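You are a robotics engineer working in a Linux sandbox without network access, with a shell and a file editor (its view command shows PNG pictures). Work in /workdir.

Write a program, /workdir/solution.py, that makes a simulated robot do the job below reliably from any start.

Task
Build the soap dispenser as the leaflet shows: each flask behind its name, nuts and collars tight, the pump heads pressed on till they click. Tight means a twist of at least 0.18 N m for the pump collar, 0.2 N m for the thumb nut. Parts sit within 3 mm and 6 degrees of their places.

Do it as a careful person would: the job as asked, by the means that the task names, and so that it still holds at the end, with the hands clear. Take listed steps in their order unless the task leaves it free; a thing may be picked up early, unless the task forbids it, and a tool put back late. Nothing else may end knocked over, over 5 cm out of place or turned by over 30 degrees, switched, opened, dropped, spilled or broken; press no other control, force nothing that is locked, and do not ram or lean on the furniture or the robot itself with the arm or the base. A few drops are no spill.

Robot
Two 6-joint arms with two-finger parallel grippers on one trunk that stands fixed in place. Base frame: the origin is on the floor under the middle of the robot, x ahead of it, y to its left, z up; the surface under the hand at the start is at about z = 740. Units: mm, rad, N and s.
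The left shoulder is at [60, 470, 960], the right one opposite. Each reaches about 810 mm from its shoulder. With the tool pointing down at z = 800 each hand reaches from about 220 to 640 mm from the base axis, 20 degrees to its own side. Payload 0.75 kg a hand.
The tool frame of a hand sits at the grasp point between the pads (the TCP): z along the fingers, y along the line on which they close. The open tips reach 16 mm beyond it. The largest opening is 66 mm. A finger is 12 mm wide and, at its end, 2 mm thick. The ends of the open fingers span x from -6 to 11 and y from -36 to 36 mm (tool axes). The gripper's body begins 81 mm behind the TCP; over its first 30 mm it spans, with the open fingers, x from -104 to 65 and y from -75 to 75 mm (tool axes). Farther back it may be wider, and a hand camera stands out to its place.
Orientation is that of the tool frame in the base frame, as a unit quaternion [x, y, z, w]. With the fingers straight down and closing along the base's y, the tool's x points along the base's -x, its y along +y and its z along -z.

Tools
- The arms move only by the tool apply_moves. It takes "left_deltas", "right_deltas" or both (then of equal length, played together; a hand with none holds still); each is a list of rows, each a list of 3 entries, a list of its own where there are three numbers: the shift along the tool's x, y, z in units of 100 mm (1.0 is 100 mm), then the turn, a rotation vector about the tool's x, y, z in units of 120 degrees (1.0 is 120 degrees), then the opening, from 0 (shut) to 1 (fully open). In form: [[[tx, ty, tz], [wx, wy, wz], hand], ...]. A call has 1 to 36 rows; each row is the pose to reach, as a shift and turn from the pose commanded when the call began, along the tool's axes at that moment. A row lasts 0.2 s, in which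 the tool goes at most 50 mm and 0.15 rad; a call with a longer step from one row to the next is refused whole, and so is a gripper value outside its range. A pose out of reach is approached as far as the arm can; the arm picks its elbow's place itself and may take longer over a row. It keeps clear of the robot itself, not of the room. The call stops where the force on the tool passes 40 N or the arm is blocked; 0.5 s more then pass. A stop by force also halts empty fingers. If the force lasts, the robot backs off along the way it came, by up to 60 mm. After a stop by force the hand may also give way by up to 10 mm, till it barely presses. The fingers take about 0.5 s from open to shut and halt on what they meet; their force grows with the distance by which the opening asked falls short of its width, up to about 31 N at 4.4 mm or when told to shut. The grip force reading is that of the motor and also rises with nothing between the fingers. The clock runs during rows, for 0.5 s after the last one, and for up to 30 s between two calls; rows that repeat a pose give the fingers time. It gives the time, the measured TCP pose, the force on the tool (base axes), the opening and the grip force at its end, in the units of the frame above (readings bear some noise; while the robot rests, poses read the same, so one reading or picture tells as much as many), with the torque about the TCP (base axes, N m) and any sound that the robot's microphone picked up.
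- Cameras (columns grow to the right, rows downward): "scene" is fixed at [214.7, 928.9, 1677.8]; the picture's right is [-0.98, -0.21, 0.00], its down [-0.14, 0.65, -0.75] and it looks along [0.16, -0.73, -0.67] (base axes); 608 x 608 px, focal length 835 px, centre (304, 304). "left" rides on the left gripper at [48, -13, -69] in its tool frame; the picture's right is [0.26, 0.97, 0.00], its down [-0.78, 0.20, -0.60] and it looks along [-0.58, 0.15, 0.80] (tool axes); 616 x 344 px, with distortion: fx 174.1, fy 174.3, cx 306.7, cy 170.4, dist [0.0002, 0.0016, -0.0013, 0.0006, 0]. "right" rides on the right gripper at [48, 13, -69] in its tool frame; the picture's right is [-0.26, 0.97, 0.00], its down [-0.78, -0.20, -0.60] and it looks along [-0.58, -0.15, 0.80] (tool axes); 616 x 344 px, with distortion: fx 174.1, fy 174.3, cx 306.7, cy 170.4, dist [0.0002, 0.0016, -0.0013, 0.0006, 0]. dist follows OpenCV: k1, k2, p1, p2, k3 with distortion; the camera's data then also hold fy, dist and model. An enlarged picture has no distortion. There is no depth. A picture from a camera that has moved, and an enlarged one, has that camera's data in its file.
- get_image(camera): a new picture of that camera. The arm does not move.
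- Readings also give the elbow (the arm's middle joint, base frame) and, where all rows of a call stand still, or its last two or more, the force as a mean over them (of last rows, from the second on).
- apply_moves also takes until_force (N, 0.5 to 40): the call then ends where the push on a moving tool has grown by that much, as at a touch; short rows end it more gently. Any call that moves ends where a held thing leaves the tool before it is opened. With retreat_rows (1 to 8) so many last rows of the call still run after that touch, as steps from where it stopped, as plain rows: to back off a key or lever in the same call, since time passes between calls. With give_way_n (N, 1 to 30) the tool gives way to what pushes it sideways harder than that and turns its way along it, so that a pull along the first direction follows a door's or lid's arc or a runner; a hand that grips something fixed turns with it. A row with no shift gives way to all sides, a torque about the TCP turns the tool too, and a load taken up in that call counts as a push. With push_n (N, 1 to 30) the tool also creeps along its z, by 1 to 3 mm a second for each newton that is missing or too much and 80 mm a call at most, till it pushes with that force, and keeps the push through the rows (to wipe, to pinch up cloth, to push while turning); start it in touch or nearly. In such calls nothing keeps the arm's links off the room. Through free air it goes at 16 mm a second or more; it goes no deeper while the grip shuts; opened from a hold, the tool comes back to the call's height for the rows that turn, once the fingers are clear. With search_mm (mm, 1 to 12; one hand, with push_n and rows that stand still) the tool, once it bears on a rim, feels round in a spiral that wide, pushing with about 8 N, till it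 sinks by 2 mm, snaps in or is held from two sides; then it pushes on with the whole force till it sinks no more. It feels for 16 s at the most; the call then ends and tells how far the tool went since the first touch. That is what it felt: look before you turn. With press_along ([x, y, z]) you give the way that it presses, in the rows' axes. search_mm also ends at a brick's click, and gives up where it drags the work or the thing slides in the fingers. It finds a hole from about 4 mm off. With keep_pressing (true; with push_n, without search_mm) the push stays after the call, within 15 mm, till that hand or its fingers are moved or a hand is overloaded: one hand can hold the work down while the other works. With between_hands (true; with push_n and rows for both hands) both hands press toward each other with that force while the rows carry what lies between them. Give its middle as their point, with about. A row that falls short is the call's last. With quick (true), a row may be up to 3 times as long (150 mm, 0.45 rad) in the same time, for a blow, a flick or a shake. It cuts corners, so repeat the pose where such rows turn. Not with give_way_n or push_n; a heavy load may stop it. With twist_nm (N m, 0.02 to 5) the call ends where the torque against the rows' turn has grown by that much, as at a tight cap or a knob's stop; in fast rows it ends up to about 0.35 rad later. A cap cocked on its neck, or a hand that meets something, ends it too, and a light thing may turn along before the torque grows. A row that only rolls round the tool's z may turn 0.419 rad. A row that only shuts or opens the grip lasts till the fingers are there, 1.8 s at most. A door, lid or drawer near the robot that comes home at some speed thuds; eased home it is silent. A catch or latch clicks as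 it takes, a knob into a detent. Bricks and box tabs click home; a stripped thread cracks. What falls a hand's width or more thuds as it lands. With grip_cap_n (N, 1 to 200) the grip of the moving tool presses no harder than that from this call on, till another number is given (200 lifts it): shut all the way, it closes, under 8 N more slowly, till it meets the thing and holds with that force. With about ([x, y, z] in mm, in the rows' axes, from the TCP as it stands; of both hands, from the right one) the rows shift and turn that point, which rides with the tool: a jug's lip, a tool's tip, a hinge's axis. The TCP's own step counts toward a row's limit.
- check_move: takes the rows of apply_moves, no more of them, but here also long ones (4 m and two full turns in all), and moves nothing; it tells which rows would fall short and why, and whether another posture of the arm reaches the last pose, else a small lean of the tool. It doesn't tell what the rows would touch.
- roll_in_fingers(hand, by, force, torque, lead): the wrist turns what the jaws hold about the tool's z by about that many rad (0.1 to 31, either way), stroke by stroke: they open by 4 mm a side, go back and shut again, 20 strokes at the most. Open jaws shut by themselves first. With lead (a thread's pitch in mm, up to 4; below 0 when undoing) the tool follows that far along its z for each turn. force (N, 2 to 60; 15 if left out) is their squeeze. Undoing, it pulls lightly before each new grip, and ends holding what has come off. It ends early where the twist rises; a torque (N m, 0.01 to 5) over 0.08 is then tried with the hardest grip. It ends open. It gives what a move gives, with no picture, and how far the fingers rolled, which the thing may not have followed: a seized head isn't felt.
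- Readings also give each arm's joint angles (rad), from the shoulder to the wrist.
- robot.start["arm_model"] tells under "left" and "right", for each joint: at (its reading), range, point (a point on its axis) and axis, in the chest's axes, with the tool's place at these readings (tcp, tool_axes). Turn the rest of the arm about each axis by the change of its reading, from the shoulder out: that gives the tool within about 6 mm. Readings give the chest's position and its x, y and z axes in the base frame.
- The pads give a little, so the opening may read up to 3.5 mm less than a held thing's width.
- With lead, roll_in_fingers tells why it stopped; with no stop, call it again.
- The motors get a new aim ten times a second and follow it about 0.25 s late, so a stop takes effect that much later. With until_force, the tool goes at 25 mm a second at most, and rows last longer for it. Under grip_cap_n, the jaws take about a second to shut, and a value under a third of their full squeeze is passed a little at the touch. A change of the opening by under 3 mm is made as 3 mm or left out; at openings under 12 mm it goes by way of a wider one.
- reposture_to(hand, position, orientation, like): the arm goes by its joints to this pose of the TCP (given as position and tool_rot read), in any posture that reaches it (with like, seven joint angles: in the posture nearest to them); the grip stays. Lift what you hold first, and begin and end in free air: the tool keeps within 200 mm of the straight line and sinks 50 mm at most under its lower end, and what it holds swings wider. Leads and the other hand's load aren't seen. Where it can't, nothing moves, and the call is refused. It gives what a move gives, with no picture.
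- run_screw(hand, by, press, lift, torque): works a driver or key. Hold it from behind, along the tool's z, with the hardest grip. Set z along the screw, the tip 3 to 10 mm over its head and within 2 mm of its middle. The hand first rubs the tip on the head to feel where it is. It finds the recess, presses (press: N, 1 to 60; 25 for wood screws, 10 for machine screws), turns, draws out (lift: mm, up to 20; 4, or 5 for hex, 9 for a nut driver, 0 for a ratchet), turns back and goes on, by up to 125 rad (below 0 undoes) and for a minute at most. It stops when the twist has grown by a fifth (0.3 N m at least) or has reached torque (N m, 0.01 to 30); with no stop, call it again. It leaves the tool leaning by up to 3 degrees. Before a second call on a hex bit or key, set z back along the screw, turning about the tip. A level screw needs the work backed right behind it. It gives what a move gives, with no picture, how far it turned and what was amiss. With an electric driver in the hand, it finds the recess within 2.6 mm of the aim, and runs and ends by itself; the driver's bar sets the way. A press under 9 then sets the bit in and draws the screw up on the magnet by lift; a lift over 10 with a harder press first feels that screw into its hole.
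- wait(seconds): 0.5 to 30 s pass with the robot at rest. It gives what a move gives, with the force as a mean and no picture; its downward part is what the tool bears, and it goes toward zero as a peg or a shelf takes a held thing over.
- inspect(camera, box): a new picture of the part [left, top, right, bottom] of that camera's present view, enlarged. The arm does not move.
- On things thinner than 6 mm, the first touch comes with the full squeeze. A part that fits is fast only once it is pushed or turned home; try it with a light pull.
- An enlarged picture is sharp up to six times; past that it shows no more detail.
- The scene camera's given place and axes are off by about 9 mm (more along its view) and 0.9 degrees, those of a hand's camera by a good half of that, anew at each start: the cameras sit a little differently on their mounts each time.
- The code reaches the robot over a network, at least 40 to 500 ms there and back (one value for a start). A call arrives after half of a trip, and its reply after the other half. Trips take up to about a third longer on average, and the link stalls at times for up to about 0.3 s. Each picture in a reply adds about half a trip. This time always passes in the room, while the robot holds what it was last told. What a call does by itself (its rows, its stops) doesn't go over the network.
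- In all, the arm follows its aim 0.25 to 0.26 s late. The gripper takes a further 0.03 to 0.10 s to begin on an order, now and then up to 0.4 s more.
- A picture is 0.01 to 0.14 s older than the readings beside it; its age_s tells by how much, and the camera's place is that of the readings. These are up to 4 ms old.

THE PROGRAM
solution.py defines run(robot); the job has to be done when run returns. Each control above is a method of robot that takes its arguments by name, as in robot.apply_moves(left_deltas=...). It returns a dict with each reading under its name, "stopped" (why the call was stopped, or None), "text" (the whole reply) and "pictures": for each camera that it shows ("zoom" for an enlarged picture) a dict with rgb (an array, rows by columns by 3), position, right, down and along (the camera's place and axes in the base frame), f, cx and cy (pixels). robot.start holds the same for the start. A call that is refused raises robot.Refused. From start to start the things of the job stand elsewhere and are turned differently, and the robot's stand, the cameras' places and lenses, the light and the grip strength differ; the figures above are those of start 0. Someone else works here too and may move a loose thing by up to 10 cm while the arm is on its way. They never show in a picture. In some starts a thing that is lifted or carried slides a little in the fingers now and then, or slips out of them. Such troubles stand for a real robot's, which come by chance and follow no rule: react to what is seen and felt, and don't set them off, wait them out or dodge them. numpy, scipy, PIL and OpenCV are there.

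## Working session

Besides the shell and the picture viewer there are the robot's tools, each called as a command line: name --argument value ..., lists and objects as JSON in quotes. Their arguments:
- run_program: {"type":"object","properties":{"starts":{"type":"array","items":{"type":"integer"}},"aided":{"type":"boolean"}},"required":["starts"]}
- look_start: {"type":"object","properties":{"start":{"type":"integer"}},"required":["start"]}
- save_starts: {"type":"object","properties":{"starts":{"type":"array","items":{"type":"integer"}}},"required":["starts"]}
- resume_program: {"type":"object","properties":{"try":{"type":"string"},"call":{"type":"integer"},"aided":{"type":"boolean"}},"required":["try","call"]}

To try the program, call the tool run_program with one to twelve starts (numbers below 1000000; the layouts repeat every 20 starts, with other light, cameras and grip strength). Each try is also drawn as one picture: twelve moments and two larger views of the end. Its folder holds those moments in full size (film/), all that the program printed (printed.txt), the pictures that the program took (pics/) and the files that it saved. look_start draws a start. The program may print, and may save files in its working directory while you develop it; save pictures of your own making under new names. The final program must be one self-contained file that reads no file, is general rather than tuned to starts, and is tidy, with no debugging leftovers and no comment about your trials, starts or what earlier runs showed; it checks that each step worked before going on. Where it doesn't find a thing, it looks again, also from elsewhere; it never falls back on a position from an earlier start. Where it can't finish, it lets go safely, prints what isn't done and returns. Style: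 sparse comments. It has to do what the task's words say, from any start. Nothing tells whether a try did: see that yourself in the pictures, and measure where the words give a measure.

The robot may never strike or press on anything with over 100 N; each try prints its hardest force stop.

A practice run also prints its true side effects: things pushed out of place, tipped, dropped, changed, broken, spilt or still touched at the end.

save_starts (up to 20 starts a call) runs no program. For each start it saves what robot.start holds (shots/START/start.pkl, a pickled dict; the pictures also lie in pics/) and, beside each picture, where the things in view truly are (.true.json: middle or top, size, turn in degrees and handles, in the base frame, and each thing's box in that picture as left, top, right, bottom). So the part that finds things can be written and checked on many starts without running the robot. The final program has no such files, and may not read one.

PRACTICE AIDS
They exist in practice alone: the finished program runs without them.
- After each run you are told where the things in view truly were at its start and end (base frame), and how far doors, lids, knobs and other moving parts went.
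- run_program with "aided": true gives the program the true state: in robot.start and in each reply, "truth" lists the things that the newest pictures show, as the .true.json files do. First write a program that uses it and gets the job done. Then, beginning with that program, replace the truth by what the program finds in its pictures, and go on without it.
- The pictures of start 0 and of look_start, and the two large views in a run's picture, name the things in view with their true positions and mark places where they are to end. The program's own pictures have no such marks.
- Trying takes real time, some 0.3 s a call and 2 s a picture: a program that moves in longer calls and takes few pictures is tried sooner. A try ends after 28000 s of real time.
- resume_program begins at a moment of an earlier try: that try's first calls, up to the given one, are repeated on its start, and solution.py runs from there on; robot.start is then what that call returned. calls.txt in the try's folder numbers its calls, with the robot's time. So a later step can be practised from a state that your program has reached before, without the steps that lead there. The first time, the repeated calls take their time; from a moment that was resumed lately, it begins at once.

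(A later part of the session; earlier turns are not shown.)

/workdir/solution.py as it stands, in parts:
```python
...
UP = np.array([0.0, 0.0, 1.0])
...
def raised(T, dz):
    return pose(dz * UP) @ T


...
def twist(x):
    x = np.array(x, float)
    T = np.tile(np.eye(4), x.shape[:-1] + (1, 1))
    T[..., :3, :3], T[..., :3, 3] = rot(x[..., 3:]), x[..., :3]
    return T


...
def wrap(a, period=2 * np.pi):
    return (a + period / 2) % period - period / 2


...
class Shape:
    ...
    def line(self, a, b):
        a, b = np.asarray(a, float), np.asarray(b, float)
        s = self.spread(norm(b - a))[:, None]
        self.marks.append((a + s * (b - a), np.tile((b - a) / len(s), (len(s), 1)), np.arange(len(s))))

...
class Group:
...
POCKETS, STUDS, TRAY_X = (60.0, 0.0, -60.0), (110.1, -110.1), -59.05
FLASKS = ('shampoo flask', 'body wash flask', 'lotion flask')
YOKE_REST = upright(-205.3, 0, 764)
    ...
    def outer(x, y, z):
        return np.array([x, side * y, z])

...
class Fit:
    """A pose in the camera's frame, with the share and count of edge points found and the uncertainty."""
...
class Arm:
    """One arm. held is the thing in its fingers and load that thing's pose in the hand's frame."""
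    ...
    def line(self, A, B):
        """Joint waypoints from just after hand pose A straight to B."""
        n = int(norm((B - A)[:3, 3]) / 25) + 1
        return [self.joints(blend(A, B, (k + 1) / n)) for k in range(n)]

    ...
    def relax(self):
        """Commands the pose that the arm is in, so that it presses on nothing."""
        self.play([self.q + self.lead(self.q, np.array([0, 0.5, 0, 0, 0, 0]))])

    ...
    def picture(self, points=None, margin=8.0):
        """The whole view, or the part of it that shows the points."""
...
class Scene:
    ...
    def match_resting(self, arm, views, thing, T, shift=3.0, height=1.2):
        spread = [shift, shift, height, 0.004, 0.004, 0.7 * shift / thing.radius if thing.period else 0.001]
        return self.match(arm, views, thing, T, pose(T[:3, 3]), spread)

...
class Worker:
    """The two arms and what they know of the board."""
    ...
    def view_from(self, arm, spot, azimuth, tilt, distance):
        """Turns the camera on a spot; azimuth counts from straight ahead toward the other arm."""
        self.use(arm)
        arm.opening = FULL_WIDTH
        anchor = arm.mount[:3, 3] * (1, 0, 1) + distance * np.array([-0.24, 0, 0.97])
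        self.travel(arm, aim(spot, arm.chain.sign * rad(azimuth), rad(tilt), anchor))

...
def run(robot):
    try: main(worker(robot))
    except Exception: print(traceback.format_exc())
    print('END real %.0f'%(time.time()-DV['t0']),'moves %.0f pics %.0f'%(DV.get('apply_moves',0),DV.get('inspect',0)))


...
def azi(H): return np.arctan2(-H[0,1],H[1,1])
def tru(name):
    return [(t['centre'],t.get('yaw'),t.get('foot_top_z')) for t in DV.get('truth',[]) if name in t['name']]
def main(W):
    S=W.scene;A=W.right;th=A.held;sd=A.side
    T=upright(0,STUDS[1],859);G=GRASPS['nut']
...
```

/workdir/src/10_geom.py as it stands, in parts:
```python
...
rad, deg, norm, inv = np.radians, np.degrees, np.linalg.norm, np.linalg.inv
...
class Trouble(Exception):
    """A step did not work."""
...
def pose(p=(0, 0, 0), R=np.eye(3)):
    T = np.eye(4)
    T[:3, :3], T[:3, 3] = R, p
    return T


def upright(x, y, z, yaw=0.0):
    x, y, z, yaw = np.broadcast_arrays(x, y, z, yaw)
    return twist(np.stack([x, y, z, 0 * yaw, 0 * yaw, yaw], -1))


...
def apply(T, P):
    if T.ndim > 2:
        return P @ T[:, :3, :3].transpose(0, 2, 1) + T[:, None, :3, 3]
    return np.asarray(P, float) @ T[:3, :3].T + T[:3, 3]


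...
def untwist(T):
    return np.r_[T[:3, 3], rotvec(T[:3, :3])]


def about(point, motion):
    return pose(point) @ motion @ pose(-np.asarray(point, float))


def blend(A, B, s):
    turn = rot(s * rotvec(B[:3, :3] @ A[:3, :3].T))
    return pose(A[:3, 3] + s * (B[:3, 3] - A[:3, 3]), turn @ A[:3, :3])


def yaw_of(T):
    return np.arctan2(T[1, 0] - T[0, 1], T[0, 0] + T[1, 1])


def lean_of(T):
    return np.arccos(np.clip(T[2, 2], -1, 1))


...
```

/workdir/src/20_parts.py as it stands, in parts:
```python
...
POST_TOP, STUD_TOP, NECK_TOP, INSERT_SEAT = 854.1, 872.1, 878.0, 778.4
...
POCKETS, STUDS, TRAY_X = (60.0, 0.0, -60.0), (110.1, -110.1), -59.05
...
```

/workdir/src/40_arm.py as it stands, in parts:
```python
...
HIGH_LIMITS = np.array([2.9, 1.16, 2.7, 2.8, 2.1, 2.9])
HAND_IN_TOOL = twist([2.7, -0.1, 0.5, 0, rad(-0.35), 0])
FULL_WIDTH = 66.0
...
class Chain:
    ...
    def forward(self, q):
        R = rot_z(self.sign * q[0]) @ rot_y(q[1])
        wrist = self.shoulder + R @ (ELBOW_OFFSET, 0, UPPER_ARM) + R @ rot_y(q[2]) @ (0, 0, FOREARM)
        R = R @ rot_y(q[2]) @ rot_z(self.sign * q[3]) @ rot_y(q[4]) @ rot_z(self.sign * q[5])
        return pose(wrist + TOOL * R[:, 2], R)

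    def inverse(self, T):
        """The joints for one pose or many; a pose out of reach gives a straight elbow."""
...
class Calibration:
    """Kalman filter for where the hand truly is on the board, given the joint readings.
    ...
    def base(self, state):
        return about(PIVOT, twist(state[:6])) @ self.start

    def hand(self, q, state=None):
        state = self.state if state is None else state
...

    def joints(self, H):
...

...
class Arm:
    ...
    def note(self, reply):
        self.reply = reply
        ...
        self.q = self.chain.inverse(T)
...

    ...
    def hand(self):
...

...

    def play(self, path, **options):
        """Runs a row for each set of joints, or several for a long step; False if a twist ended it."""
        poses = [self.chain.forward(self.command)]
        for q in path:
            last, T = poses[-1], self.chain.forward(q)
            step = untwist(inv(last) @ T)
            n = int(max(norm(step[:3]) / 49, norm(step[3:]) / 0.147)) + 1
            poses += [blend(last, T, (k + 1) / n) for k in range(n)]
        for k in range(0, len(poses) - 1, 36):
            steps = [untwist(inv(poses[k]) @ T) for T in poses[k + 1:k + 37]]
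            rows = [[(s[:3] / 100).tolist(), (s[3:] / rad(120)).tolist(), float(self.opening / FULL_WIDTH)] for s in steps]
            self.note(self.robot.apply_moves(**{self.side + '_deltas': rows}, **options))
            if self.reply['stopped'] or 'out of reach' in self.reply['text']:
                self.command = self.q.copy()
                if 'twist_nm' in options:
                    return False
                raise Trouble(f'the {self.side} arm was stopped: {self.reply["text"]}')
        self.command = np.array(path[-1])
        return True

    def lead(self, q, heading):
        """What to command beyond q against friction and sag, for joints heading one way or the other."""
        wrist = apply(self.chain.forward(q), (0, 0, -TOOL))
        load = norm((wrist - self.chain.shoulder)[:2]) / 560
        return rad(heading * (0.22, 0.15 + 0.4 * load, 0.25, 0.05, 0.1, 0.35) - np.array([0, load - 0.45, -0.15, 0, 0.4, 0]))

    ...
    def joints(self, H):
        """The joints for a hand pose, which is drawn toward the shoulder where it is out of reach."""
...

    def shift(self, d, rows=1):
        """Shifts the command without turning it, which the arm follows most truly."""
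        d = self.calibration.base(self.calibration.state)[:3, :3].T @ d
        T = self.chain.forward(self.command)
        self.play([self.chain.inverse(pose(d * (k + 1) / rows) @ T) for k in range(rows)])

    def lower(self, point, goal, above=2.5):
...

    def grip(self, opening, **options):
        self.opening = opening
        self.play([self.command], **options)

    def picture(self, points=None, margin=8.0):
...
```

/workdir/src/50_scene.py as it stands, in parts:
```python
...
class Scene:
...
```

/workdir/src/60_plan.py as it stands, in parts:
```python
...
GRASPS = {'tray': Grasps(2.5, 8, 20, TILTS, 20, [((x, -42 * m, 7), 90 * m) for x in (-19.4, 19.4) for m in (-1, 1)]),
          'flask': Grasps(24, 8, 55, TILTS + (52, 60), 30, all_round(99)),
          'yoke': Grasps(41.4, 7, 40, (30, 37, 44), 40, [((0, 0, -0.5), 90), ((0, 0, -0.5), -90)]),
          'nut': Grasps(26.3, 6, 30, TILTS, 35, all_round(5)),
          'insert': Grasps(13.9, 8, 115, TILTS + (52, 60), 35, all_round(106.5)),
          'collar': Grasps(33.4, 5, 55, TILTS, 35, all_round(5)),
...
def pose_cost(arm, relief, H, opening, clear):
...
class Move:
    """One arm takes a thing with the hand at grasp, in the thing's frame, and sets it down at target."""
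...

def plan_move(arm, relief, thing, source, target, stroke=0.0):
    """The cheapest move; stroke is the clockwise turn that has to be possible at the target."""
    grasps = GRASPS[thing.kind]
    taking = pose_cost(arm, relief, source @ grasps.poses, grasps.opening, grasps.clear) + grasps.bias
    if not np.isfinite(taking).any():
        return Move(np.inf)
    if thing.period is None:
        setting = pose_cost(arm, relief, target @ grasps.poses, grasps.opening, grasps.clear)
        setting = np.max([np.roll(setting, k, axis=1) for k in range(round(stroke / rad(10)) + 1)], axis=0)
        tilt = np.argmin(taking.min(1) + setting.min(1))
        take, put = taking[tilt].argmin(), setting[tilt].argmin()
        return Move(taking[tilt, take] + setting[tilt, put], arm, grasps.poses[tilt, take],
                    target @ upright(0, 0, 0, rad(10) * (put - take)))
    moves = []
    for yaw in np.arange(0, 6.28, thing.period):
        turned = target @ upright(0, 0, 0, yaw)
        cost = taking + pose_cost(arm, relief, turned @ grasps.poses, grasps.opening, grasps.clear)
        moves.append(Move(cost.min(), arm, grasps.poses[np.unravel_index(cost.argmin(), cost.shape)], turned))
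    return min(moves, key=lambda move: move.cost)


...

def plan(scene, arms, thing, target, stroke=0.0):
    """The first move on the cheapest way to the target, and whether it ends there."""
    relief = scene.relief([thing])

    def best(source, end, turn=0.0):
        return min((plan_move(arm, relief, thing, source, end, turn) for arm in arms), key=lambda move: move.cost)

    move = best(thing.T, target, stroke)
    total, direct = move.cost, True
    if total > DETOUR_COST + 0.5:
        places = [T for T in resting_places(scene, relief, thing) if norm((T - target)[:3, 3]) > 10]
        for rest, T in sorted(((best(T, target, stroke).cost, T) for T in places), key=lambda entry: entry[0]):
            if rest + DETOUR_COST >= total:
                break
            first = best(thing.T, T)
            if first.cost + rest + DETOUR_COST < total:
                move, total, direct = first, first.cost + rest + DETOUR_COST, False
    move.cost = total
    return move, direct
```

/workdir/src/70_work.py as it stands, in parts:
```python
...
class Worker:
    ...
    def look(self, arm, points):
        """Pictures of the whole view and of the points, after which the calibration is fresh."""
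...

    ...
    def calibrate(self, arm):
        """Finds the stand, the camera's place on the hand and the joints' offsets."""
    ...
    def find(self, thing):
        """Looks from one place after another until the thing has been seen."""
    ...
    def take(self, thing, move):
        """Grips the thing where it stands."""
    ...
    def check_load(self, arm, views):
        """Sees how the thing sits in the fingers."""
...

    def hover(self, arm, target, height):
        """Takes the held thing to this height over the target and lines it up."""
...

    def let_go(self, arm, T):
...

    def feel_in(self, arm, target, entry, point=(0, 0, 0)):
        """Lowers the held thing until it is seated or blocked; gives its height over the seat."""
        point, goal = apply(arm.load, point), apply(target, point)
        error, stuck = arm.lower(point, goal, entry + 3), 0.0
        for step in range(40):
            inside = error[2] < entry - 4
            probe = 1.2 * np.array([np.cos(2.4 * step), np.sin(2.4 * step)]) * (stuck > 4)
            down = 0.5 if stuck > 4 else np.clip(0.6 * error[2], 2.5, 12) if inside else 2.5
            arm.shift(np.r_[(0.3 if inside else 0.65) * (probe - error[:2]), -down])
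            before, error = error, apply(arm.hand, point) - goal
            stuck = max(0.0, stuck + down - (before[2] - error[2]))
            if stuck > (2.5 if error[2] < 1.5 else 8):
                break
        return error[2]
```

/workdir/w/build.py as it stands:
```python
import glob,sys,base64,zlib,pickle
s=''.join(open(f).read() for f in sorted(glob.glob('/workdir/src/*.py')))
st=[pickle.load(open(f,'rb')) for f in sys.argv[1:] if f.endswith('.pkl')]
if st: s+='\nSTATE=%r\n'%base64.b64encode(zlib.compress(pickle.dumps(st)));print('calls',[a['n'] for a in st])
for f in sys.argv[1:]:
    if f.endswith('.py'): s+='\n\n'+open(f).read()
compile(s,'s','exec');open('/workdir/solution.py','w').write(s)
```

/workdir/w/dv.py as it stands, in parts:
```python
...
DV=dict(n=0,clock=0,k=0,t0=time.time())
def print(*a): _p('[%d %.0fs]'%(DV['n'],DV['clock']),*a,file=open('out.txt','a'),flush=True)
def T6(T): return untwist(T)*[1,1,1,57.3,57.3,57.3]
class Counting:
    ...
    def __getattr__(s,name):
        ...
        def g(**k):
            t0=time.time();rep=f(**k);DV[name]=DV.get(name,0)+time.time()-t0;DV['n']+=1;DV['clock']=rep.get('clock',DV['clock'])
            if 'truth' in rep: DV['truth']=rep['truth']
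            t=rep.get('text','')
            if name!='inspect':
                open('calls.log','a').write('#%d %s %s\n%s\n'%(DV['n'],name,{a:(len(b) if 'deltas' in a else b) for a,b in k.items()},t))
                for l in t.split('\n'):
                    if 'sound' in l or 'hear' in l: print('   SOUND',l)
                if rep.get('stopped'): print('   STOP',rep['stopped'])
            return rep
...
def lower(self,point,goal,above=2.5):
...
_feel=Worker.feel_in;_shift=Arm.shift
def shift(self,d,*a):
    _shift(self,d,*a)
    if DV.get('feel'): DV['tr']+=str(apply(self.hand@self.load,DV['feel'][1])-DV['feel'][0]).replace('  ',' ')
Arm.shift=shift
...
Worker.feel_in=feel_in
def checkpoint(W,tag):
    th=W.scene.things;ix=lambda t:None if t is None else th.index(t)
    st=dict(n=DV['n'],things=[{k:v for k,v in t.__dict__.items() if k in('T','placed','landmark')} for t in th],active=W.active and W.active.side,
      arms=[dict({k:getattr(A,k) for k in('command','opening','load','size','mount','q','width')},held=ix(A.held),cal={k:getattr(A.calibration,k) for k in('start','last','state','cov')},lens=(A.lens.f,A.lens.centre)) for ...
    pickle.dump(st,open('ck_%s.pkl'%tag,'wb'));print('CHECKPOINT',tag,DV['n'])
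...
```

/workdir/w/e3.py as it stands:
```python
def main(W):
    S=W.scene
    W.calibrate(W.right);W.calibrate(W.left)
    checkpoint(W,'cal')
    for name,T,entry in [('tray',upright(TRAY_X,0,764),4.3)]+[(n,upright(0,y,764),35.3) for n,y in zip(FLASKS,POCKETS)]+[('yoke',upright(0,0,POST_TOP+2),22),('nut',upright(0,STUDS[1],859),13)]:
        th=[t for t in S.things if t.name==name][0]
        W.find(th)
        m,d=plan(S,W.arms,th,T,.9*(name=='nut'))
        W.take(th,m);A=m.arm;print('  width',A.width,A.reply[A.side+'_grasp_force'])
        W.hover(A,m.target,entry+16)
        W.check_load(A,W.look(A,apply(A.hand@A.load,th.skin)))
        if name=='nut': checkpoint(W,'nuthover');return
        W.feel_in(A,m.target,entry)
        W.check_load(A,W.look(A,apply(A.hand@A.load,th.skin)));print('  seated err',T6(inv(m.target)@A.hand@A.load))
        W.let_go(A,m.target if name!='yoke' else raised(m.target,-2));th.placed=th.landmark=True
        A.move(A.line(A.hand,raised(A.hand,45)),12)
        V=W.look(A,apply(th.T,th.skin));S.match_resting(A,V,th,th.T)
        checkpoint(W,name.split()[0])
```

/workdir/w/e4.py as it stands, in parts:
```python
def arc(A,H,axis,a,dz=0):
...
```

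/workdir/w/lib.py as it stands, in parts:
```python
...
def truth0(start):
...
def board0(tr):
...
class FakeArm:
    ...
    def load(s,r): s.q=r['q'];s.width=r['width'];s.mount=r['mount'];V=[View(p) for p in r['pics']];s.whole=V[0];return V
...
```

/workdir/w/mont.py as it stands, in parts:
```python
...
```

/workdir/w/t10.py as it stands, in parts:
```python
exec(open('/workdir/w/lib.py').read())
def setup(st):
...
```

```bash
cd /workdir && cat runs/016_start21/out.txt | cut -c1-420; grep -v "joint\|elbow\|chest\|^left" runs/016_start21/calls.log | sed -n '150,200p' | cut -c1-250
```

```text
[256 0s]   pose err [  0.1   1.7  32.    0.4  -0.5 159.9]
[259 262s]   lower [ 0.1  1.7 32. ] -> [-0.7  0.5 15.2] 3
[272 273s]   feel [-0.6 1.5 23.4|-1.1 0.9 19.4|-0.7 0.5 15.2|-0.2 0.4 13. |-0.6 0.2 11.6|-0.  0.7 9.2|-0.2 0.5 7.6|-0.  1.1 5.3|-0.  1.2 5.3|0.1 1.2 5.3|0.1 1.2 5.3|0.1 1.4 5.2|0.1 1.4 5.2|0.3 1.4 5.1|0.3 1.4 5.1|0.3 1.5 5.1]
[272 273s] height 5.106205139539384 [5.5, 3.1, 8.6]
[274 273s]   sight right True 0.67/749 [-0.2 -1.6  0.8] [-0.1  0.1 -0.2]
[274 273s]   match nut 1.00/143 [-0.1 -0.   0.1  0.1  1.1 -0.1]
[274 273s] err [  0.1  -0.    5.9   0.2  -0.3 160.1] [([324.0, -86.0, 758.0], -178.0, [752.0, 765.0]), ([551.0, -5.0, 872.0], 69.0, [866.0, 879.0])]
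[274 273s] CHECKPOINT nutdown 274
[274 273s] tilt 44.652782229755985 az 69.91968784817419 {-90: inf, -80: inf, -70: inf, -60: inf, -50: inf, -40: inf, -30: inf, -20: inf, -10: inf, 0: 1.2, 10: 0.7, 20: 0.3, 30: 0.3, 40: 0.4, 50: 0.4, 60: 0.2, 70: 0.2, 80: 0.3, 90: 1.2, 100: inf, 110: inf, 120: inf, 130: inf}
[275 277s] stroke 0 -69.91968784817419 True az -0.0586683576618278 [ 1.1 -1.4  6.   0.6 -0.3 90.1] [-11.8, -15.0, 3.7] [0.02, 0.05, 0.13] 24.1
[279 282s]   match nut 0.96/188 [-0.2 -0.5  0.   0.   0.   0. ]
[279 282s]   nut [-0.2 -0.5  6.   0.   0.   0. ] tips [-0.5  1.3  4.8] [([324.0, -86.0, 758.0], -178.0, [752.0, 765.0]), ([551.0, -5.0, 872.0], -1.0, [865.0, 878.0])]
[281 287s] stroke 1 -90.0 True az -0.20061064125320727 [  1.8  -1.5   5.8  -0.1   0.6 -90.4] [-12.9, -17.0, 2.6] [0.06, -0.05, 0.1] 24.8
[285 293s]   match nut 0.98/191 [ 0.1 -0.3  0.1  0.   0.1  0. ]
[285 293s]   nut [ 0.1 -0.3  5.9  0.   0.1  0. ] tips [-0.5  1.6  4.7] [([324.0, -86.0, 758.0], -178.0, [752.0, 765.0]), ([551.0, -5.0, 872.0], -91.0, [865.0, 878.0])]
[287 298s] stroke 2 -89.80527772318965 True az -0.35502163505588075 [  1.3  -1.7   5.2  -0.3   0.5 -90.2] [-12.8, -17.5, 3.3] [0.11, -0.06, 0.16] 24.1
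[291 304s]   match nut 0.93/182 [-0.  -0.3  0.4  0.   0.   0. ]
[291 304s]   nut [-0.  -0.3  5.7  0.   0.   0. ] tips [0.4 0.5 3.6] [([324.0, -86.0, 758.0], -178.0, [752.0, 765.0]), ([551.0, -5.0, 871.0], 178.0, [865.0, 878.0])]
[293 309s] stroke 3 -89.86885380739636 True az -0.2791320848719692 [  1.2  -1.4   5.   -0.2   0.5 -90.1] [-10.0, -16.4, 3.7] [0.1, -0.06, 0.14] 24.8
[297 315s]   match nut 0.94/184 [-0.2 -0.3  0.2  0.   0.   0. ]
[297 315s]   nut [-0.2 -0.3  5.2  0.   0.   0. ] tips [-0.1  1.4  4.4] [([324.0, -86.0, 758.0], -178.0, [752.0, 765.0]), ([551.0, -5.0, 871.0], 88.0, [865.0, 878.0])]
[299 321s] stroke 4 -90.0 True az -0.2702212589595447 [  1.4  -1.5   5.1   0.3   0.6 -90.3] [-11.7, -16.3, 2.6] [0.14, -0.04, 0.13] 24.1
[303 326s]   match nut 0.92/181 [ 0.1 -0.3 -0.   0.   0.1  0. ]
[303 326s]   nut [ 0.1 -0.3  5.1  0.   0.1  0. ] tips [-0.1  0.7  4.1] [([324.0, -86.0, 758.0], -178.0, [752.0, 765.0]), ([551.0, -5.0, 871.0], -2.0, [864.0, 877.0])]
[305 331s] stroke 5 -90.0 True az -0.03553738151394942 [  1.4  -1.    4.7  -0.1   0.4 -90.1] [-10.6, -15.2, 3.1] [0.05, 0.06, 0.12] 25.2
[309 336s]   match nut 0.93/182 [-0.  -0.2  0.3  0.   0.   0. ]
[309 336s]   nut [-0.  -0.2  5.   0.   0.   0. ] tips [0.5 0.9 5.1] [([324.0, -86.0, 758.0], -178.0, [752.0, 765.0]), ([551.0, -5.0, 871.0], -92.0, [864.0, 877.0])]
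[311 341s] stroke 6 -90.0 True az 0.11195420927840538 [  1.3  -1.    4.8  -0.1   0.5 -90.1] [-11.3, -15.7, 2.5] [0.21, 0.04, 0.11] 24.1
[315 346s]   match nut 0.94/185 [ 0.3 -0.1 -0.2  0.   0.   0. ]
[315 346s]   nut [ 0.3 -0.1  4.6  0.   0.   0. ] tips [0.3 0.5 4.1] [([324.0, -86.0, 758.0], -178.0, [752.0, 765.0]), ([551.0, -5.0, 870.0], 178.0, [864.0, 877.0])]
[317 350s] stroke 7 -89.92178736474577 True az -0.14344890343144456 [  1.5  -0.9   4.1  -0.2   0.4 -90.1] [-11.6, -15.9, 3.2] [0.12, 0.0, 0.07] 25.2
[321 355s]   match nut 0.93/182 [ 0.1 -0.2 -0.   0.   0.   0. ]
[321 355s]   nut [ 0.1 -0.2  4.1  0.   0.   0. ] tips [0.1 1.4 4.1] [([324.0, -86.0, 758.0], -178.0, [752.0, 765.0]), ([551.0, -5.0, 870.0], 87.0, [864.0, 877.0])]
[322 357s] END real 979 moves 455 pics 9
right_mean force: [-3.91, -5.09, 0.53]
right_wrist_torque: [-0.08, -0.02, -0.11]
right_grip_width: 38.1
right_grasp_force: 0.0
#278 apply_moves {'right_deltas': 12}
clock: 281.8
right_position: [548.2, -9.4, 881.9]
right_tool_rot: [-0.653, 0.661, 0.255, 0.267]
right_ft_force: [-15.3, -9.1, 0.3]
right_wrist_torque: [-0.06, -0.01, -0.12]
right_grip_width: 38.1
right_grasp_force: 0.1
#280 apply_moves {'right_deltas': 1}
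clock: 283.0
right_position: [548.7, -8.9, 881.8]
right_tool_rot: [-0.656, 0.659, 0.255, 0.266]
right_ft_force: [-15.3, -10.9, -0.1]
right_mean force: [-15.09, -9.56, 0.12]
right_wrist_torque: [0.21, -0.05, -0.02]
right_grip_width: 24.8
right_grasp_force: 32.9
#281 apply_moves {'right_deltas': 14, 'twist_nm': 0.3}
clock: 287.4
right_position: [544.3, -0.6, 887.7]
right_tool_rot: [0.002, 0.923, 0.0, 0.385]
right_ft_force: [-12.9, -17.0, 2.6]
right_wrist_torque: [0.06, -0.05, 0.1]
right_grip_width: 24.8
right_grasp_force: 33.0
#282 apply_moves {'right_deltas': 1}
clock: 288.2
right_position: [544.3, -0.6, 887.7]
right_tool_rot: [0.002, 0.923, -0.001, 0.385]
right_ft_force: [-6.9, -7.1, 2.9]
right_wrist_torque: [0.07, -0.08, -0.12]
right_grip_width: 24.8
right_grasp_force: 32.7
#283 apply_moves {'right_deltas': 1}
clock: 290.1
right_position: [544.1, -0.8, 887.5]
right_tool_rot: [0.003, 0.923, -0.001, 0.384]
right_ft_force: [-1.7, -4.5, -0.9]
right_mean force: [-2.44, -3.46, 0.05]
right_wrist_torque: [0.05, -0.1, 0.05]
right_grip_width: 37.7
right_grasp_force: 0.0
#284 apply_moves {'right_deltas': 12}
clock: 293.2
right_position: [548.4, -9.0, 881.7]
right_tool_rot: [-0.652, 0.662, 0.256, 0.267]
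right_ft_force: [-14.6, -9.1, 0.9]
```

```bash
cd /workdir
python3 - <<'E'
s=open('src/40_arm.py').read()
s=s.replace('''HAND_IN_TOOL =''','''STIFFNESS = 1000 * np.array([43, 265, 227, 10.4, 37.1, 10.4])
HAND_IN_TOOL =''',1)
a=s.index('    def play(');b=s.index('    def lead(')
s=s[:a]+'''    def play(self, path, openings=None, **options):
        """Runs a row for each set of joints, or several for a long step; False if a twist ended it."""
        poses, grips = [self.chain.forward(self.command)], []
        for q, self.opening in zip(path, openings or [self.opening] * len(path)):
            last, T = poses[-1], self.chain.forward(q)
            step = untwist(inv(last) @ T)
            n = int(max(norm(step[:3]) / 49, norm(step[3:]) / 0.147)) + 1
            poses += [blend(last, T, (k + 1) / n) for k in range(n)]
            grips += [float(self.opening / FULL_WIDTH)] * n
        for k in range(0, len(grips), 36):
            steps = [untwist(inv(poses[k]) @ T) for T in poses[k + 1:k + 37]]
            rows = [[(s[:3] / 100).tolist(), (s[3:] / rad(120)).tolist(), grip] for s, grip in zip(steps, grips[k:])]
            self.note(self.robot.apply_moves(**{self.side + '_deltas': rows}, **options))
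            if self.reply['stopped'] or 'out of reach' in self.reply['text']:
                self.command = self.q.copy()
                if 'twist_nm' in options:
                    return False
                raise Trouble(f'the {self.side} arm was stopped: {self.reply["text"]}')
        self.command = np.array(path[-1])
        return True

'''+s[b:]
s=s.replace('''    def shift(self, d, rows=1):
        """Shifts the command without turning it, which the arm follows most truly."""
        d = self.calibration.base(self.calibration.state)[:3, :3].T @ d
        T = self.chain.forward(self.command)
        self.play([self.chain.inverse(pose(d * (k + 1) / rows) @ T) for k in range(rows)])
''','''    def arc(self, H, axis, angle):
        """Joint waypoints that swing hand pose H round an upright axis."""
        return [self.joints(about(axis, upright(0, 0, 0, a)) @ H) for a in np.linspace(0, angle, int(abs(angle) / 0.1) + 2)[1:]]

    def shift(self, *offsets):
        """Shifts the command without turning it, which the arm follows most truly."""
        R, T = self.calibration.base(self.calibration.state)[:3, :3], self.chain.forward(self.command)
        self.play([self.chain.inverse(pose(R.T @ offset) @ T) for offset in offsets])

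    def strain(self, point, force):
        """How far the joints' command has to lead them to push with this force at a point of the hand."""
        moved = np.array([apply(self.calibration.hand(self.q + d), point) for d in 1e-5 * np.eye(6)])
        return (moved - apply(self.hand, point)) / 1e-5 @ force / STIFFNESS

    def outward(self):
        """The level direction from the shoulder to the hand."""
        d = (self.hand[:3, 3] - apply(self.calibration.base(self.calibration.state), self.chain.shoulder)) * (1, 1, 0)
        return d / norm(d)
''')
s=s.replace('''    def grip(self, opening, **options):
        self.opening = opening
        self.play([self.command], **options)
''','''    def grip(self, opening):
        self.play([self.command], [opening])
''')
open('src/40_arm.py','w').write(s)
s=open('src/10_geom.py').read()
s=s.replace('''def lean_of(T):''','''def azimuth_of(H):
    return np.arctan2(-H[0, 1], H[1, 1])


def lean_of(T):''')
open('src/10_geom.py','w').write(s)
s=open('src/60_plan.py').read()
s=s.replace('''def plan_move(arm, relief, thing, source, target, stroke=0.0):
    """The cheapest move; stroke is the clockwise turn that has to be possible at the target."""
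''','''def plan_move(arm, relief, thing, source, target):
''')
s=s.replace('''        setting = np.max([np.roll(setting, k, axis=1) for k in range(round(stroke / rad(10)) + 1)], axis=0)
''','')
s=s.replace('def plan(scene, arms, thing, target, stroke=0.0):','def plan(scene, arms, thing, target):')
s=s.replace('''    def best(source, end, turn=0.0):
        return min((plan_move(arm, relief, thing, source, end, turn) for arm in arms), key=lambda move: move.cost)

    move = best(thing.T, target, stroke)''','''    def best(source, end):
        return min((plan_move(arm, relief, thing, source, end) for arm in arms), key=lambda move: move.cost)

    move = best(thing.T, target)''')
s=s.replace('best(T, target, stroke)','best(T, target)')
s+='''

def plan_strokes(scene, arms, thing, seat):
    """The grasp from which a clockwise stroke goes best, with the angle of that stroke."""
    relief, grasps, options = scene.relief([thing]), GRASPS[thing.kind], []
    for arm in arms:
        cost = pose_cost(arm, relief, seat @ grasps.poses, grasps.opening, 10) + 0.5 * grasps.bias
        worst = cost
        for steps in range(1, 13):
            worst = np.maximum(worst, np.roll(cost, steps, axis=1))
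            grasp = grasps.poses[np.unravel_index(worst.argmin(), worst.shape)]
            options.append((Move(worst.min() + 25 / steps, arm, grasp, seat), rad(10) * steps))
    return min(options, key=lambda option: option[0].cost)
'''
open('src/60_plan.py','w').write(s)
s=open('w/dv.py').read()
s=s.replace("for l in t.split('\\n'):\n                    if 'sound' in l or 'hear' in l: print('   SOUND',l)","for l in t.split('\\n'):\n                    if not l.startswith(('clock','left_','right_','chest')) and l.strip(): print('   TEXT',l)")
open('w/dv.py','w').write(s)
E
grep -v "^clock\|^left_\|^right_\|^chest\|^#" runs/016_start21/calls.log runs/015_start*/calls.log | cut -d: -f2- | sort | uniq -c | head
cat > w/t11.py <<'E'
exec(open('/workdir/w/lib.py').read())
for st in range(20):
    B=board0(truth0(st));arms=[FakeArm(s) for s in('left','right')]
    for A in arms: A.calibration=Calibration(A.chain,B)
    S=Scene();by=lambda k:[t for t in S.things if t.kind==k]
    by('tray')[0].T=upright(TRAY_X,0,764)
    for t,y in zip(by('flask'),POCKETS): t.T=upright(0,y,764)
    by('yoke')[0].T=upright(0,0,POST_TOP)
    out='%2d (%.0f,%.0f,%.0f) '%(st,B[0,3],B[1,3],deg(yaw_of(B)))
    def rep(t,T):
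        m,a=plan_strokes(S,arms,t,T);t.T=T
        return '%s t%.0f %.0f/%.0f c%.1f | '%(m.arm.side[0],deg(np.arccos(-m.grasp[2,2])),deg(azimuth_of(m.grasp)),deg(a),m.cost-25/(a/rad(10)))
    for t,y in zip(by('nut'),STUDS): out+=rep(t,upright(0,y,860.5))
    for t,y in zip(by('insert'),POCKETS): t.T=upright(0,y,INSERT_SEAT)
    for t,y in zip(by('collar'),POCKETS): out+=rep(t,upright(0,y,867))
    print(out)
E
python3 w/t11.py
```

```text
      5 left joints allow a turn about the tool's z of: [0.524, -5.411]
     22 left joints allow a turn about the tool's z of: [0.698, -5.236]
      1 left joints allow a turn about the tool's z of: [0.698, -5.411]
      8 left joints allow a turn about the tool's z of: [0.873, -5.061]
      1 left joints allow a turn about the tool's z of: [0.873, -5.236]
      5 left joints allow a turn about the tool's z of: [1.047, -5.061]
      1 left joints allow a turn about the tool's z of: [1.222, -4.887]
      8 left joints allow a turn about the tool's z of: [1.571, -4.363]
     26 left joints allow a turn about the tool's z of: [1.745, -4.189]
     15 left joints allow a turn about the tool's z of: [1.745, -4.363]
 0 (483,47,2) l t30 -20/120 c0.6 | r t30 110/110 c0.6 | l t30 -0/120 c1.4 | l t10 10/110 c2.6 | r t37 110/120 c1.5 | 
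 1 (553,105,-1) l t30 -0/120 c0.6 | r t44 90/90 c1.4 | l t30 10/120 c1.4 | l t20 20/110 c2.9 | r t44 70/50 c2.3 | 
 2 (547,26,-2) l t30 -0/100 c0.5 | r t30 100/100 c0.5 | l t37 20/120 c1.5 | l t37 10/40 c2.7 | r t44 100/100 c1.8 | 
 3 (534,102,1) l t30 -0/120 c0.6 | r t44 90/90 c1.0 | l t30 10/120 c1.4 | l t20 10/120 c2.9 | r t44 80/60 c1.6 | 
 4 (527,26,3) l t30 -0/120 c0.6 | r t30 100/100 c0.5 | l t30 10/120 c1.4 | l t20 -20/50 c3.9 | r t37 90/100 c1.6 | 
 5 (571,-23,-5) l t37 -0/80 c0.6 | r t37 110/110 c0.6 | l t44 -0/80 c1.6 | r t44 30/30 c2.9 | r t37 100/110 c1.7 | 
 6 (500,-2,-6) l t30 -0/110 c0.5 | r t30 120/120 c0.6 | l t30 20/120 c1.4 | r t30 100/40 c1.5 | r t30 110/120 c1.4 | 
 7 (567,45,2) l t37 -0/110 c0.7 | r t37 80/80 c0.6 | l t37 20/120 c1.6 | l t44 10/40 c3.1 | r t44 80/70 c1.5 | 
 8 (529,101,0) l t30 -0/120 c0.6 | r t44 90/90 c0.9 | l t30 10/120 c1.4 | l t20 10/120 c2.9 | r t44 80/60 c1.6 | 
 9 (571,58,-3) l t37 -0/100 c0.6 | r t37 90/90 c0.8 | l t37 20/110 c1.6 | l t44 20/50 c3.2 | r t44 80/70 c2.0 | 
10 (530,60,0) l t30 -0/120 c0.6 | r t37 100/100 c0.6 | l t30 10/120 c1.4 | l t20 10/100 c3.0 | r t44 90/90 c1.8 | 
11 (551,6,-4) l t37 -0/100 c0.7 | r t37 110/110 c0.7 | l t30 10/90 c1.4 | l t44 10/40 c3.0 | r t37 100/100 c1.5 | 
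12 (496,-44,-4) l t37 -0/110 c0.7 | r t30 130/120 c0.6 | l t37 10/110 c1.5 | r t20 110/120 c2.9 | r t30 110/120 c1.4 | 
13 (541,7,-6) l t37 -0/100 c0.7 | r t30 110/110 c0.6 | l t37 20/110 c1.8 | l t44 10/40 c3.1 | r t30 100/110 c1.6 | 
14 (518,32,7) l t30 -0/120 c0.6 | r t37 100/100 c0.7 | l t30 10/120 c1.4 | l t20 -10/80 c3.3 | r t44 100/120 c2.1 | 
15 (517,24,-6) l t30 -0/110 c0.5 | r t30 120/120 c0.6 | l t30 20/120 c1.4 | l t20 -10/60 c3.4 | r t30 110/120 c1.5 | 
16 (489,12,1) l t30 -0/120 c0.6 | r t30 120/120 c0.6 | l t30 10/120 c1.4 | l t20 -0/90 c3.1 | r t30 110/120 c1.4 | 
17 (558,21,2) l t37 -0/110 c0.7 | r t37 90/90 c0.6 | l t37 10/110 c1.5 | l t37 -0/30 c2.7 | r t44 90/100 c2.1 | 
18 (527,52,-5) l t30 -0/110 c0.5 | r t37 110/110 c0.6 | l t30 10/120 c1.4 | l t20 10/90 c3.0 | r t37 100/90 c1.5 | 
19 (570,125,3) l t30 -0/120 c0.5 | r t44 70/60 c1.5 | l t30 10/120 c1.4 | l t20 20/110 c2.9 | l t37 10/40 c2.7 | 
```

```bash
cd /workdir && sed -i "s/if not l.startswith(('clock','left_','right_','chest')) and l.strip()/if not l.startswith(('clock','left_','right_','chest')) and 'joints allow' not in l and l.strip()/" w/dv.py && python3 - <<'E'
s=open('src/70_work.py').read()
a=s.index('    def feel_in(')
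s=s[:a]+'''    def sink(self, arm, point, goal, entry):
        """Lowers a point of the hand toward the goal until it goes no further."""
        error, stuck = apply(arm.hand, point) - goal, 0.0
        for _ in range(40):
            inside = error[2] < entry - 4
            down = np.clip(0.6 * error[2], 2.5, 12) if inside and stuck < 2 else 2.5
            arm.shift(np.r_[(-0.3 if inside else -0.65) * error[:2], -down])
            before, error = error, apply(arm.hand, point) - goal
            stuck = max(0.0, stuck + down - (before[2] - error[2]))
            if stuck > (2.5 if error[2] < 1.5 else 4.5):
                break
        return error[2]

    def wiggle(self, arm, point):
        """Slides a blocked thing round in widening loops; tells whether it has dropped."""
        start, out = apply(arm.hand, point), arm.outward()
        across, offset = np.cross(UP, out), np.zeros(3)
        for k, size in enumerate((3, 4, 5, 6, 7, 8, 9.5, 11, 13)):
            angles = np.linspace(0, 3 * np.pi, 13)[1:] + k * np.pi
            loop = np.outer(size * np.cos(angles), across) + np.outer((0.6 + 0.25 * size) * np.sin(angles), out)
            arm.shift(*(loop - offset))
            offset, moved = loop[-1], apply(arm.hand, point) - start
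            if moved[2] < -1.5 or abs(moved @ across) > 4:
                break
        arm.shift(-offset)
        return apply(arm.hand, point)[2] < start[2] - 1.5

    def feel_in(self, arm, target, entry, point=(0, 0, 0)):
        """Lowers the held thing until it is seated or blocked; gives its height over the seat."""
        point, goal = apply(arm.load, point), apply(target, point)
        arm.lower(point, goal, entry + 3)
        height = self.sink(arm, point, goal, entry)
        for _ in range(3):
            if height < 1.5 or not self.wiggle(arm, point):
                break
            height = self.sink(arm, point, goal, entry)
        return height
'''
open('src/70_work.py','w').write(s)
s=open('w/dv.py').read()
s=s.replace("def shift(self,d,*a):\n    _shift(self,d,*a)\n    if DV.get('feel'): DV['tr']+=","def shift(self,*a):\n    _shift(self,*a)\n    if DV.get('feel'): DV['tr']+='w'*(len(a)>1)+")
s=s.replace("def checkpoint(","""def tru(name):
    return [(t['centre'],t.get('yaw')) for t in DV.get('truth',[]) if name in t['name']]
def ft(A): return 'F%s T%s'%(np.array(A.reply[A.side+'_ft_force']),A.reply[A.side+'_wrist_torque'])
def checkpoint(""")
open('w/dv.py','w').write(s)
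E
cat > w/e5.py <<'E'
def shot(A,th,T,tag):
    v=A.picture(apply(T,th.skin),14);DV['k']+=1;cv2.imwrite('s%04d_%s.jpg'%(DV['n'],tag),(255*(v.rgb[:,:,::-1]/255.)**.7).astype('uint8'))
def put(W,th,T,entry,point=(0,0,0),release=True):
    S=W.scene
    while True:
        W.find(th)
        m,d=plan(S,W.arms,th,T)
        W.take(th,m);A=m.arm;print('  width',A.width,'direct',d)
        e=entry if d or th.kind=='insert' else 0
        W.hover(A,m.target,e+16)
        W.check_load(A,W.look(A,apply(A.hand@A.load,th.skin)))
        h=W.feel_in(A,m.target,e,point)
        W.check_load(A,W.look(A,apply(A.hand@A.load,th.skin)));print('  height',h,'seated err',T6(inv(m.target)@A.hand@A.load),ft(A))
        if d and not release: return A,m.target
        N=A.hand@A.load
        W.let_go(A,raised(m.target,N[2,3]-m.target[2,3]))
        A.move(A.line(A.hand,raised(A.hand,30)),12)
        V=W.look(A,apply(th.T,th.skin));seen=S.match_resting(A,V,th,th.T,1.5,2.5);print('  rests',T6(inv(m.target)@seen.T),tru(th.kind))
        th.T=upright(*seen.T[:3,3],yaw_of(seen.T))
        if d: th.placed=True;th.landmark=th.kind in('flask','yoke');return
def screw(W,th,seat,test):
    S=W.scene;G=GRASPS[th.kind];th.T=upright(*seat[:2,3],th.T[2,3])
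    m,ang=plan_strokes(S,W.arms,th,seat);A=m.arm;print('strokes',A.side,deg(azimuth_of(m.grasp)),deg(ang))
    m.grasp=raised(m.grasp,1.5);W.take(th,m);axis=seat[:3,3];total=0
    z=(A.hand@A.load)[2,3]
    for k in range(45):
        H=upright(*axis[:2],z)@m.grasp
        done=A.move(A.arc(raised(H,-3),axis,-ang),turn=.14,twist_nm=0.15)
        total+=wrap(azimuth_of(H)-azimuth_of(A.hand))
        print('stroke',k,done,'total %.0f'%deg(total),'tips',apply(A.hand,G.TIPS)-axis,ft(A),A.width)
        A.relax();rows=A.rows(A.arc(about(axis,upright(0,0,0,azimuth_of(A.hand)-azimuth_of(H)))@H,axis,wrap(azimuth_of(H)-azimuth_of(A.hand))),turn=.14)
        A.play([A.command]+rows,[G.opening]*(len(rows)+1))
        seen=S.match_resting(A,[A.picture(apply(upright(*axis[:2],z),th.skin))],th,upright(*axis[:2],z),1.0,2.0)
        if seen.share>.6: z=seen.T[2,3]
        print('   z %.2f'%(z-axis[2]),'tips',apply(A.hand,G.TIPS)-seen.T[:3,3],tru(th.kind) if k%4==0 else '')
        A.grip(0)
        if not done and k>1: break
    H=upright(*axis[:2],z)@m.grasp;a0=azimuth_of(A.hand)
    checkpoint(W,'tight')
    for k in range(1,test+1):
        q=A.joints(about(axis,upright(0,0,0,-rad(1.5*k)))@H);q0=A.joints(about(axis,upright(0,0,0,-rad(1.5*k-1.5)))@H)
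        A.play([q+A.lead(q,np.sign(q-q0))])
        print('  test cmd %.1f got %.2f'%(1.5*k,deg(wrap(a0-azimuth_of(A.hand)))),ft(A),deg(A.command-A.q),A.width)
    W.let_go(A,upright(*axis[:2],z));A.move(A.line(A.hand,raised(A.hand,30)),12)
    V=W.look(A,apply(th.T,th.skin));seen=S.match_resting(A,V,th,th.T,1.5,2.5);print('  rests',T6(inv(seat)@seen.T),tru(th.kind))
def main(W):
    S=W.scene;by=lambda k:[t for t in S.things if t.name==k]
    mode=MODES[int(np.argmin([norm(np.array(W.left.reply['left_position'])-p) for p,_ in MODES]))][1];print('mode',mode)
    W.calibrate(W.right);W.calibrate(W.left)
    if mode[0]=='N':
        put(W,by('yoke')[0],upright(0,0,POST_TOP),18)
        th=by('nut')[0];put(W,th,upright(0,STUDS[1],865),7)
        screw(W,th,upright(0,STUDS[1],859.1),mode[1]);return
    put(W,by('lotion flask')[0],upright(0,-60,764),35.3)
    put(W,by('insert')[0],upright(0,-60,INSERT_SEAT),99.6,(0,0,70))
    th=by('collar')[0];put(W,th,upright(0,-60,872),12+0*27)
    checkpoint(W,'collar')
    screw(W,th,upright(0,-60,866),mode[1])
    th=by('head')[0];A,T=put(W,th,upright(0,-60,903),6.4,release=False)
    checkpoint(W,'head');shot(A,th,A.hand@A.load,'on')
    p=A.load[:3,3];q0=A.q.copy();lead=A.lead(q0,0*q0)
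    for F in list(range(3,31,3))+[20,10,0]:
        A.play([A.command+(A.q+lead+A.strain(p,-F*UP)-A.command)*s for s in(.5,1)] if mode[2] else [q0+lead+A.strain(p,-F*UP)]*2)
        print('  press',F,T6(inv(T)@A.hand@A.load),ft(A),A.width)
        if F in(15,30): shot(A,th,A.hand@A.load,'press')
    W.let_go(A,T);A.move(A.line(A.hand,raised(A.hand,30)),12)
    V=W.look(A,apply(th.T,th.skin));seen=S.match_resting(A,V,th,th.T,1.5,4);print('  rests',T6(inv(T)@seen.T),tru(th.kind));shot(A,th,T,'end')
E
python3 - <<'E'
import pickle
M={0:('N',24),6:('N',8),4:('P',24,0),12:('P',6,0),16:('P',6,1),13:('P',24,1)}
L=[(list(pickle.load(open(f'/workdir/shots/{k}/start.pkl','rb'))['left_position']),m) for k,m in M.items()]
open('/workdir/w/e5.py','a').write('MODES=%r\n'%L);print(L)
E
python3 w/build.py w/dv.py w/e5.py; python3 -m pyflakes solution.py 2>&1 | head
```

```text
[([340.0, 98.5, 1038.0], ('N', 24)), ([344.0, 80.0, 1002.6], ('N', 8)), ([349.8, 46.5, 1006.9], ('P', 24, 0)), ([351.1, 32.9, 971.8], ('P', 6, 0)), ([342.8, 84.3, 1020.6], ('P', 6, 1)), ([350.6, 32.1, 993.4], ('P', 24, 1))]
python3.13: No module named pyflakes
```

```bash
cd /workdir && cat > w/mock.py <<'E'
# offline smoke test of solution.py: perfect kinematic arm, vision stubbed. usage: mock.py layout
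import sys,pickle,os,json,time
import numpy as np
lay=int(sys.argv[1]);os.makedirs('/tmp/mock',exist_ok=True);os.chdir('/tmp/mock');os.system('rm -f /tmp/mock/*')
L={};exec(open('/workdir/w/lib.py').read(),L)
exec(compile(open('/workdir/solution.py').read(),'solution.py','exec'))
st=pickle.load(open(f'/workdir/shots/{lay}/start.pkl','rb'));B=L['board0'](L['truth0'](lay));PARTS=L['named0'](lay)
class Mock:
    class Refused(Exception): pass
    def __init__(s):
        s.start=st;s.r=dict(st);s.t=0;s.tw=0;s.floor=None;s.want=20
        s.cmd={k:pose(st[k+'_position'],Rotation.from_quat(st[k+'_tool_rot']).as_matrix()) for k in('left','right')}
    def inspect(s,camera,box): s.t+=.15;return {'pictures':{'zoom':st['pictures'][camera]},'text':''}
    def apply_moves(s,**k):
        sd='left' if 'left_deltas' in k else 'right';rows=k[sd+'_deltas'];json.dumps(k);assert 1<=len(rows)<=36
        P=[np.eye(4)]+[twist(np.r_[np.array(r[0])*100,np.array(r[1])*rad(120)]) for r in rows]
        for a,b in zip(P,P[1:]):
            d=untwist(inv(a)@b);assert norm(d[:3])<=50 and norm(d[3:])<=.15,d
        assert all(0<=r[2]<=1 for r in rows)
        T=s.cmd[sd]=s.cmd[sd]@P[-1];s.t+=.2*len(rows)+.7;r=s.r=dict(s.r);r['stopped']=None;r['text']='';r['clock']=s.t
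        if s.floor: T=raised(T,max(0,s.floor(T)))
        if 'twist_nm' in k:
            s.tw+=1
            if s.tw%8 in(6,7,0): r['stopped']='twist';r['text']='twist'
        if 'push' in os.environ.get('M','')+'push' and getattr(s,'pushing',0): r['text']='sound: a click'
        r[sd+'_position']=list(T[:3,3]);r[sd+'_tool_rot']=list(Rotation.from_matrix(T[:3,:3]).as_quat());r[sd+'_grip_width']=max(66*rows[-1][2],s.want-1.5)
        return r
M=Mock()
def cal(self,arm):
    arm.calibration=Calibration(arm.chain,B);self.view_from(arm,(-40,0,770),25,20,370)
Worker.calibrate=cal
Scene.sight=lambda *a:True
Scene.match=lambda self,arm,views,thing,T,*a,**k:Fit(T,1.0,200,np.eye(6)*1e-4)
def sv(self,arm,spot,az,tilt,wanted):
    self.view_from(arm,spot,az,tilt,310)
    for t in self.scene.things:
        if t.T is None and t.kind in wanted and not any(a.held is t for a in self.arms):
            for i,(n,k,T) in enumerate(PARTS):
                if k==t.kind and (k!='flask' or n==t.name): t.T=T;PARTS.pop(i);break
Worker.survey=sv
_tk=Worker.take
def tk(self,thing,*a,**k): M.want=GRASPS[thing.kind].width;return _tk(self,thing,*a,**k)
Worker.take=tk
_sk=Worker.sink
def sk(self,arm,point,goal,*a,**k):
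    M.floor=lambda T:goal[2]-apply(T@HAND_IN_TOOL,point)[2]
    try: return _sk(self,arm,point,goal,*a,**k)
    finally: M.floor=None
Worker.sink=sk
_st=Arm.strain
def stn(self,*a): M.pushing=1;return _st(self,*a)*0
Arm.strain=stn
t0=time.time();run(M);sys.stdout.write('sim %.0f s, cpu %.0f s\n'%(M.t,time.time()-t0))
if os.path.exists('out.txt'): os.system('grep -A25 Traceback out.txt; tail -%s out.txt | cut -c1-200'%(sys.argv[2] if len(sys.argv)>2 else 2))
E
python3 w/mock.py 4 8; python3 w/mock.py 0 3
```

```text
[239 250s]   press 10 [ 0.6  1.3  5.4  0.9 -0.6  0.4] F[ 0.3  0.8 -0.5] T[-0.01, 0.0, 0.0] 23.4
[240 251s]    TEXT sound: a click
[240 251s]   press 0 [ 0.6  1.3  5.4  0.9 -0.6  0.4] F[ 0.3  0.8 -0.5] T[-0.01, 0.0, 0.0] 23.4
[241 252s]    TEXT sound: a click
[242 253s]    TEXT sound: a click
[243 254s]    TEXT sound: a click
[245 254s]   rests [0. 0. 0. 0. 0. 0.] []
[246 254s] END real 2 moves 0 pics 0
sim 255 s, cpu 2 s
[141 174s]   test cmd 36.0 got 36.19 F[-1.1 -0.1 -0.1] T[0.02, 0.0, -0.01] [-0.  0. -0.  0.  0. -0.] 24.8
[146 177s]   rests [0.  0.  5.9 0.  0.  0. ] []
[146 177s] END real 1 moves 0 pics 0
sim 177 s, cpu 1 s
```

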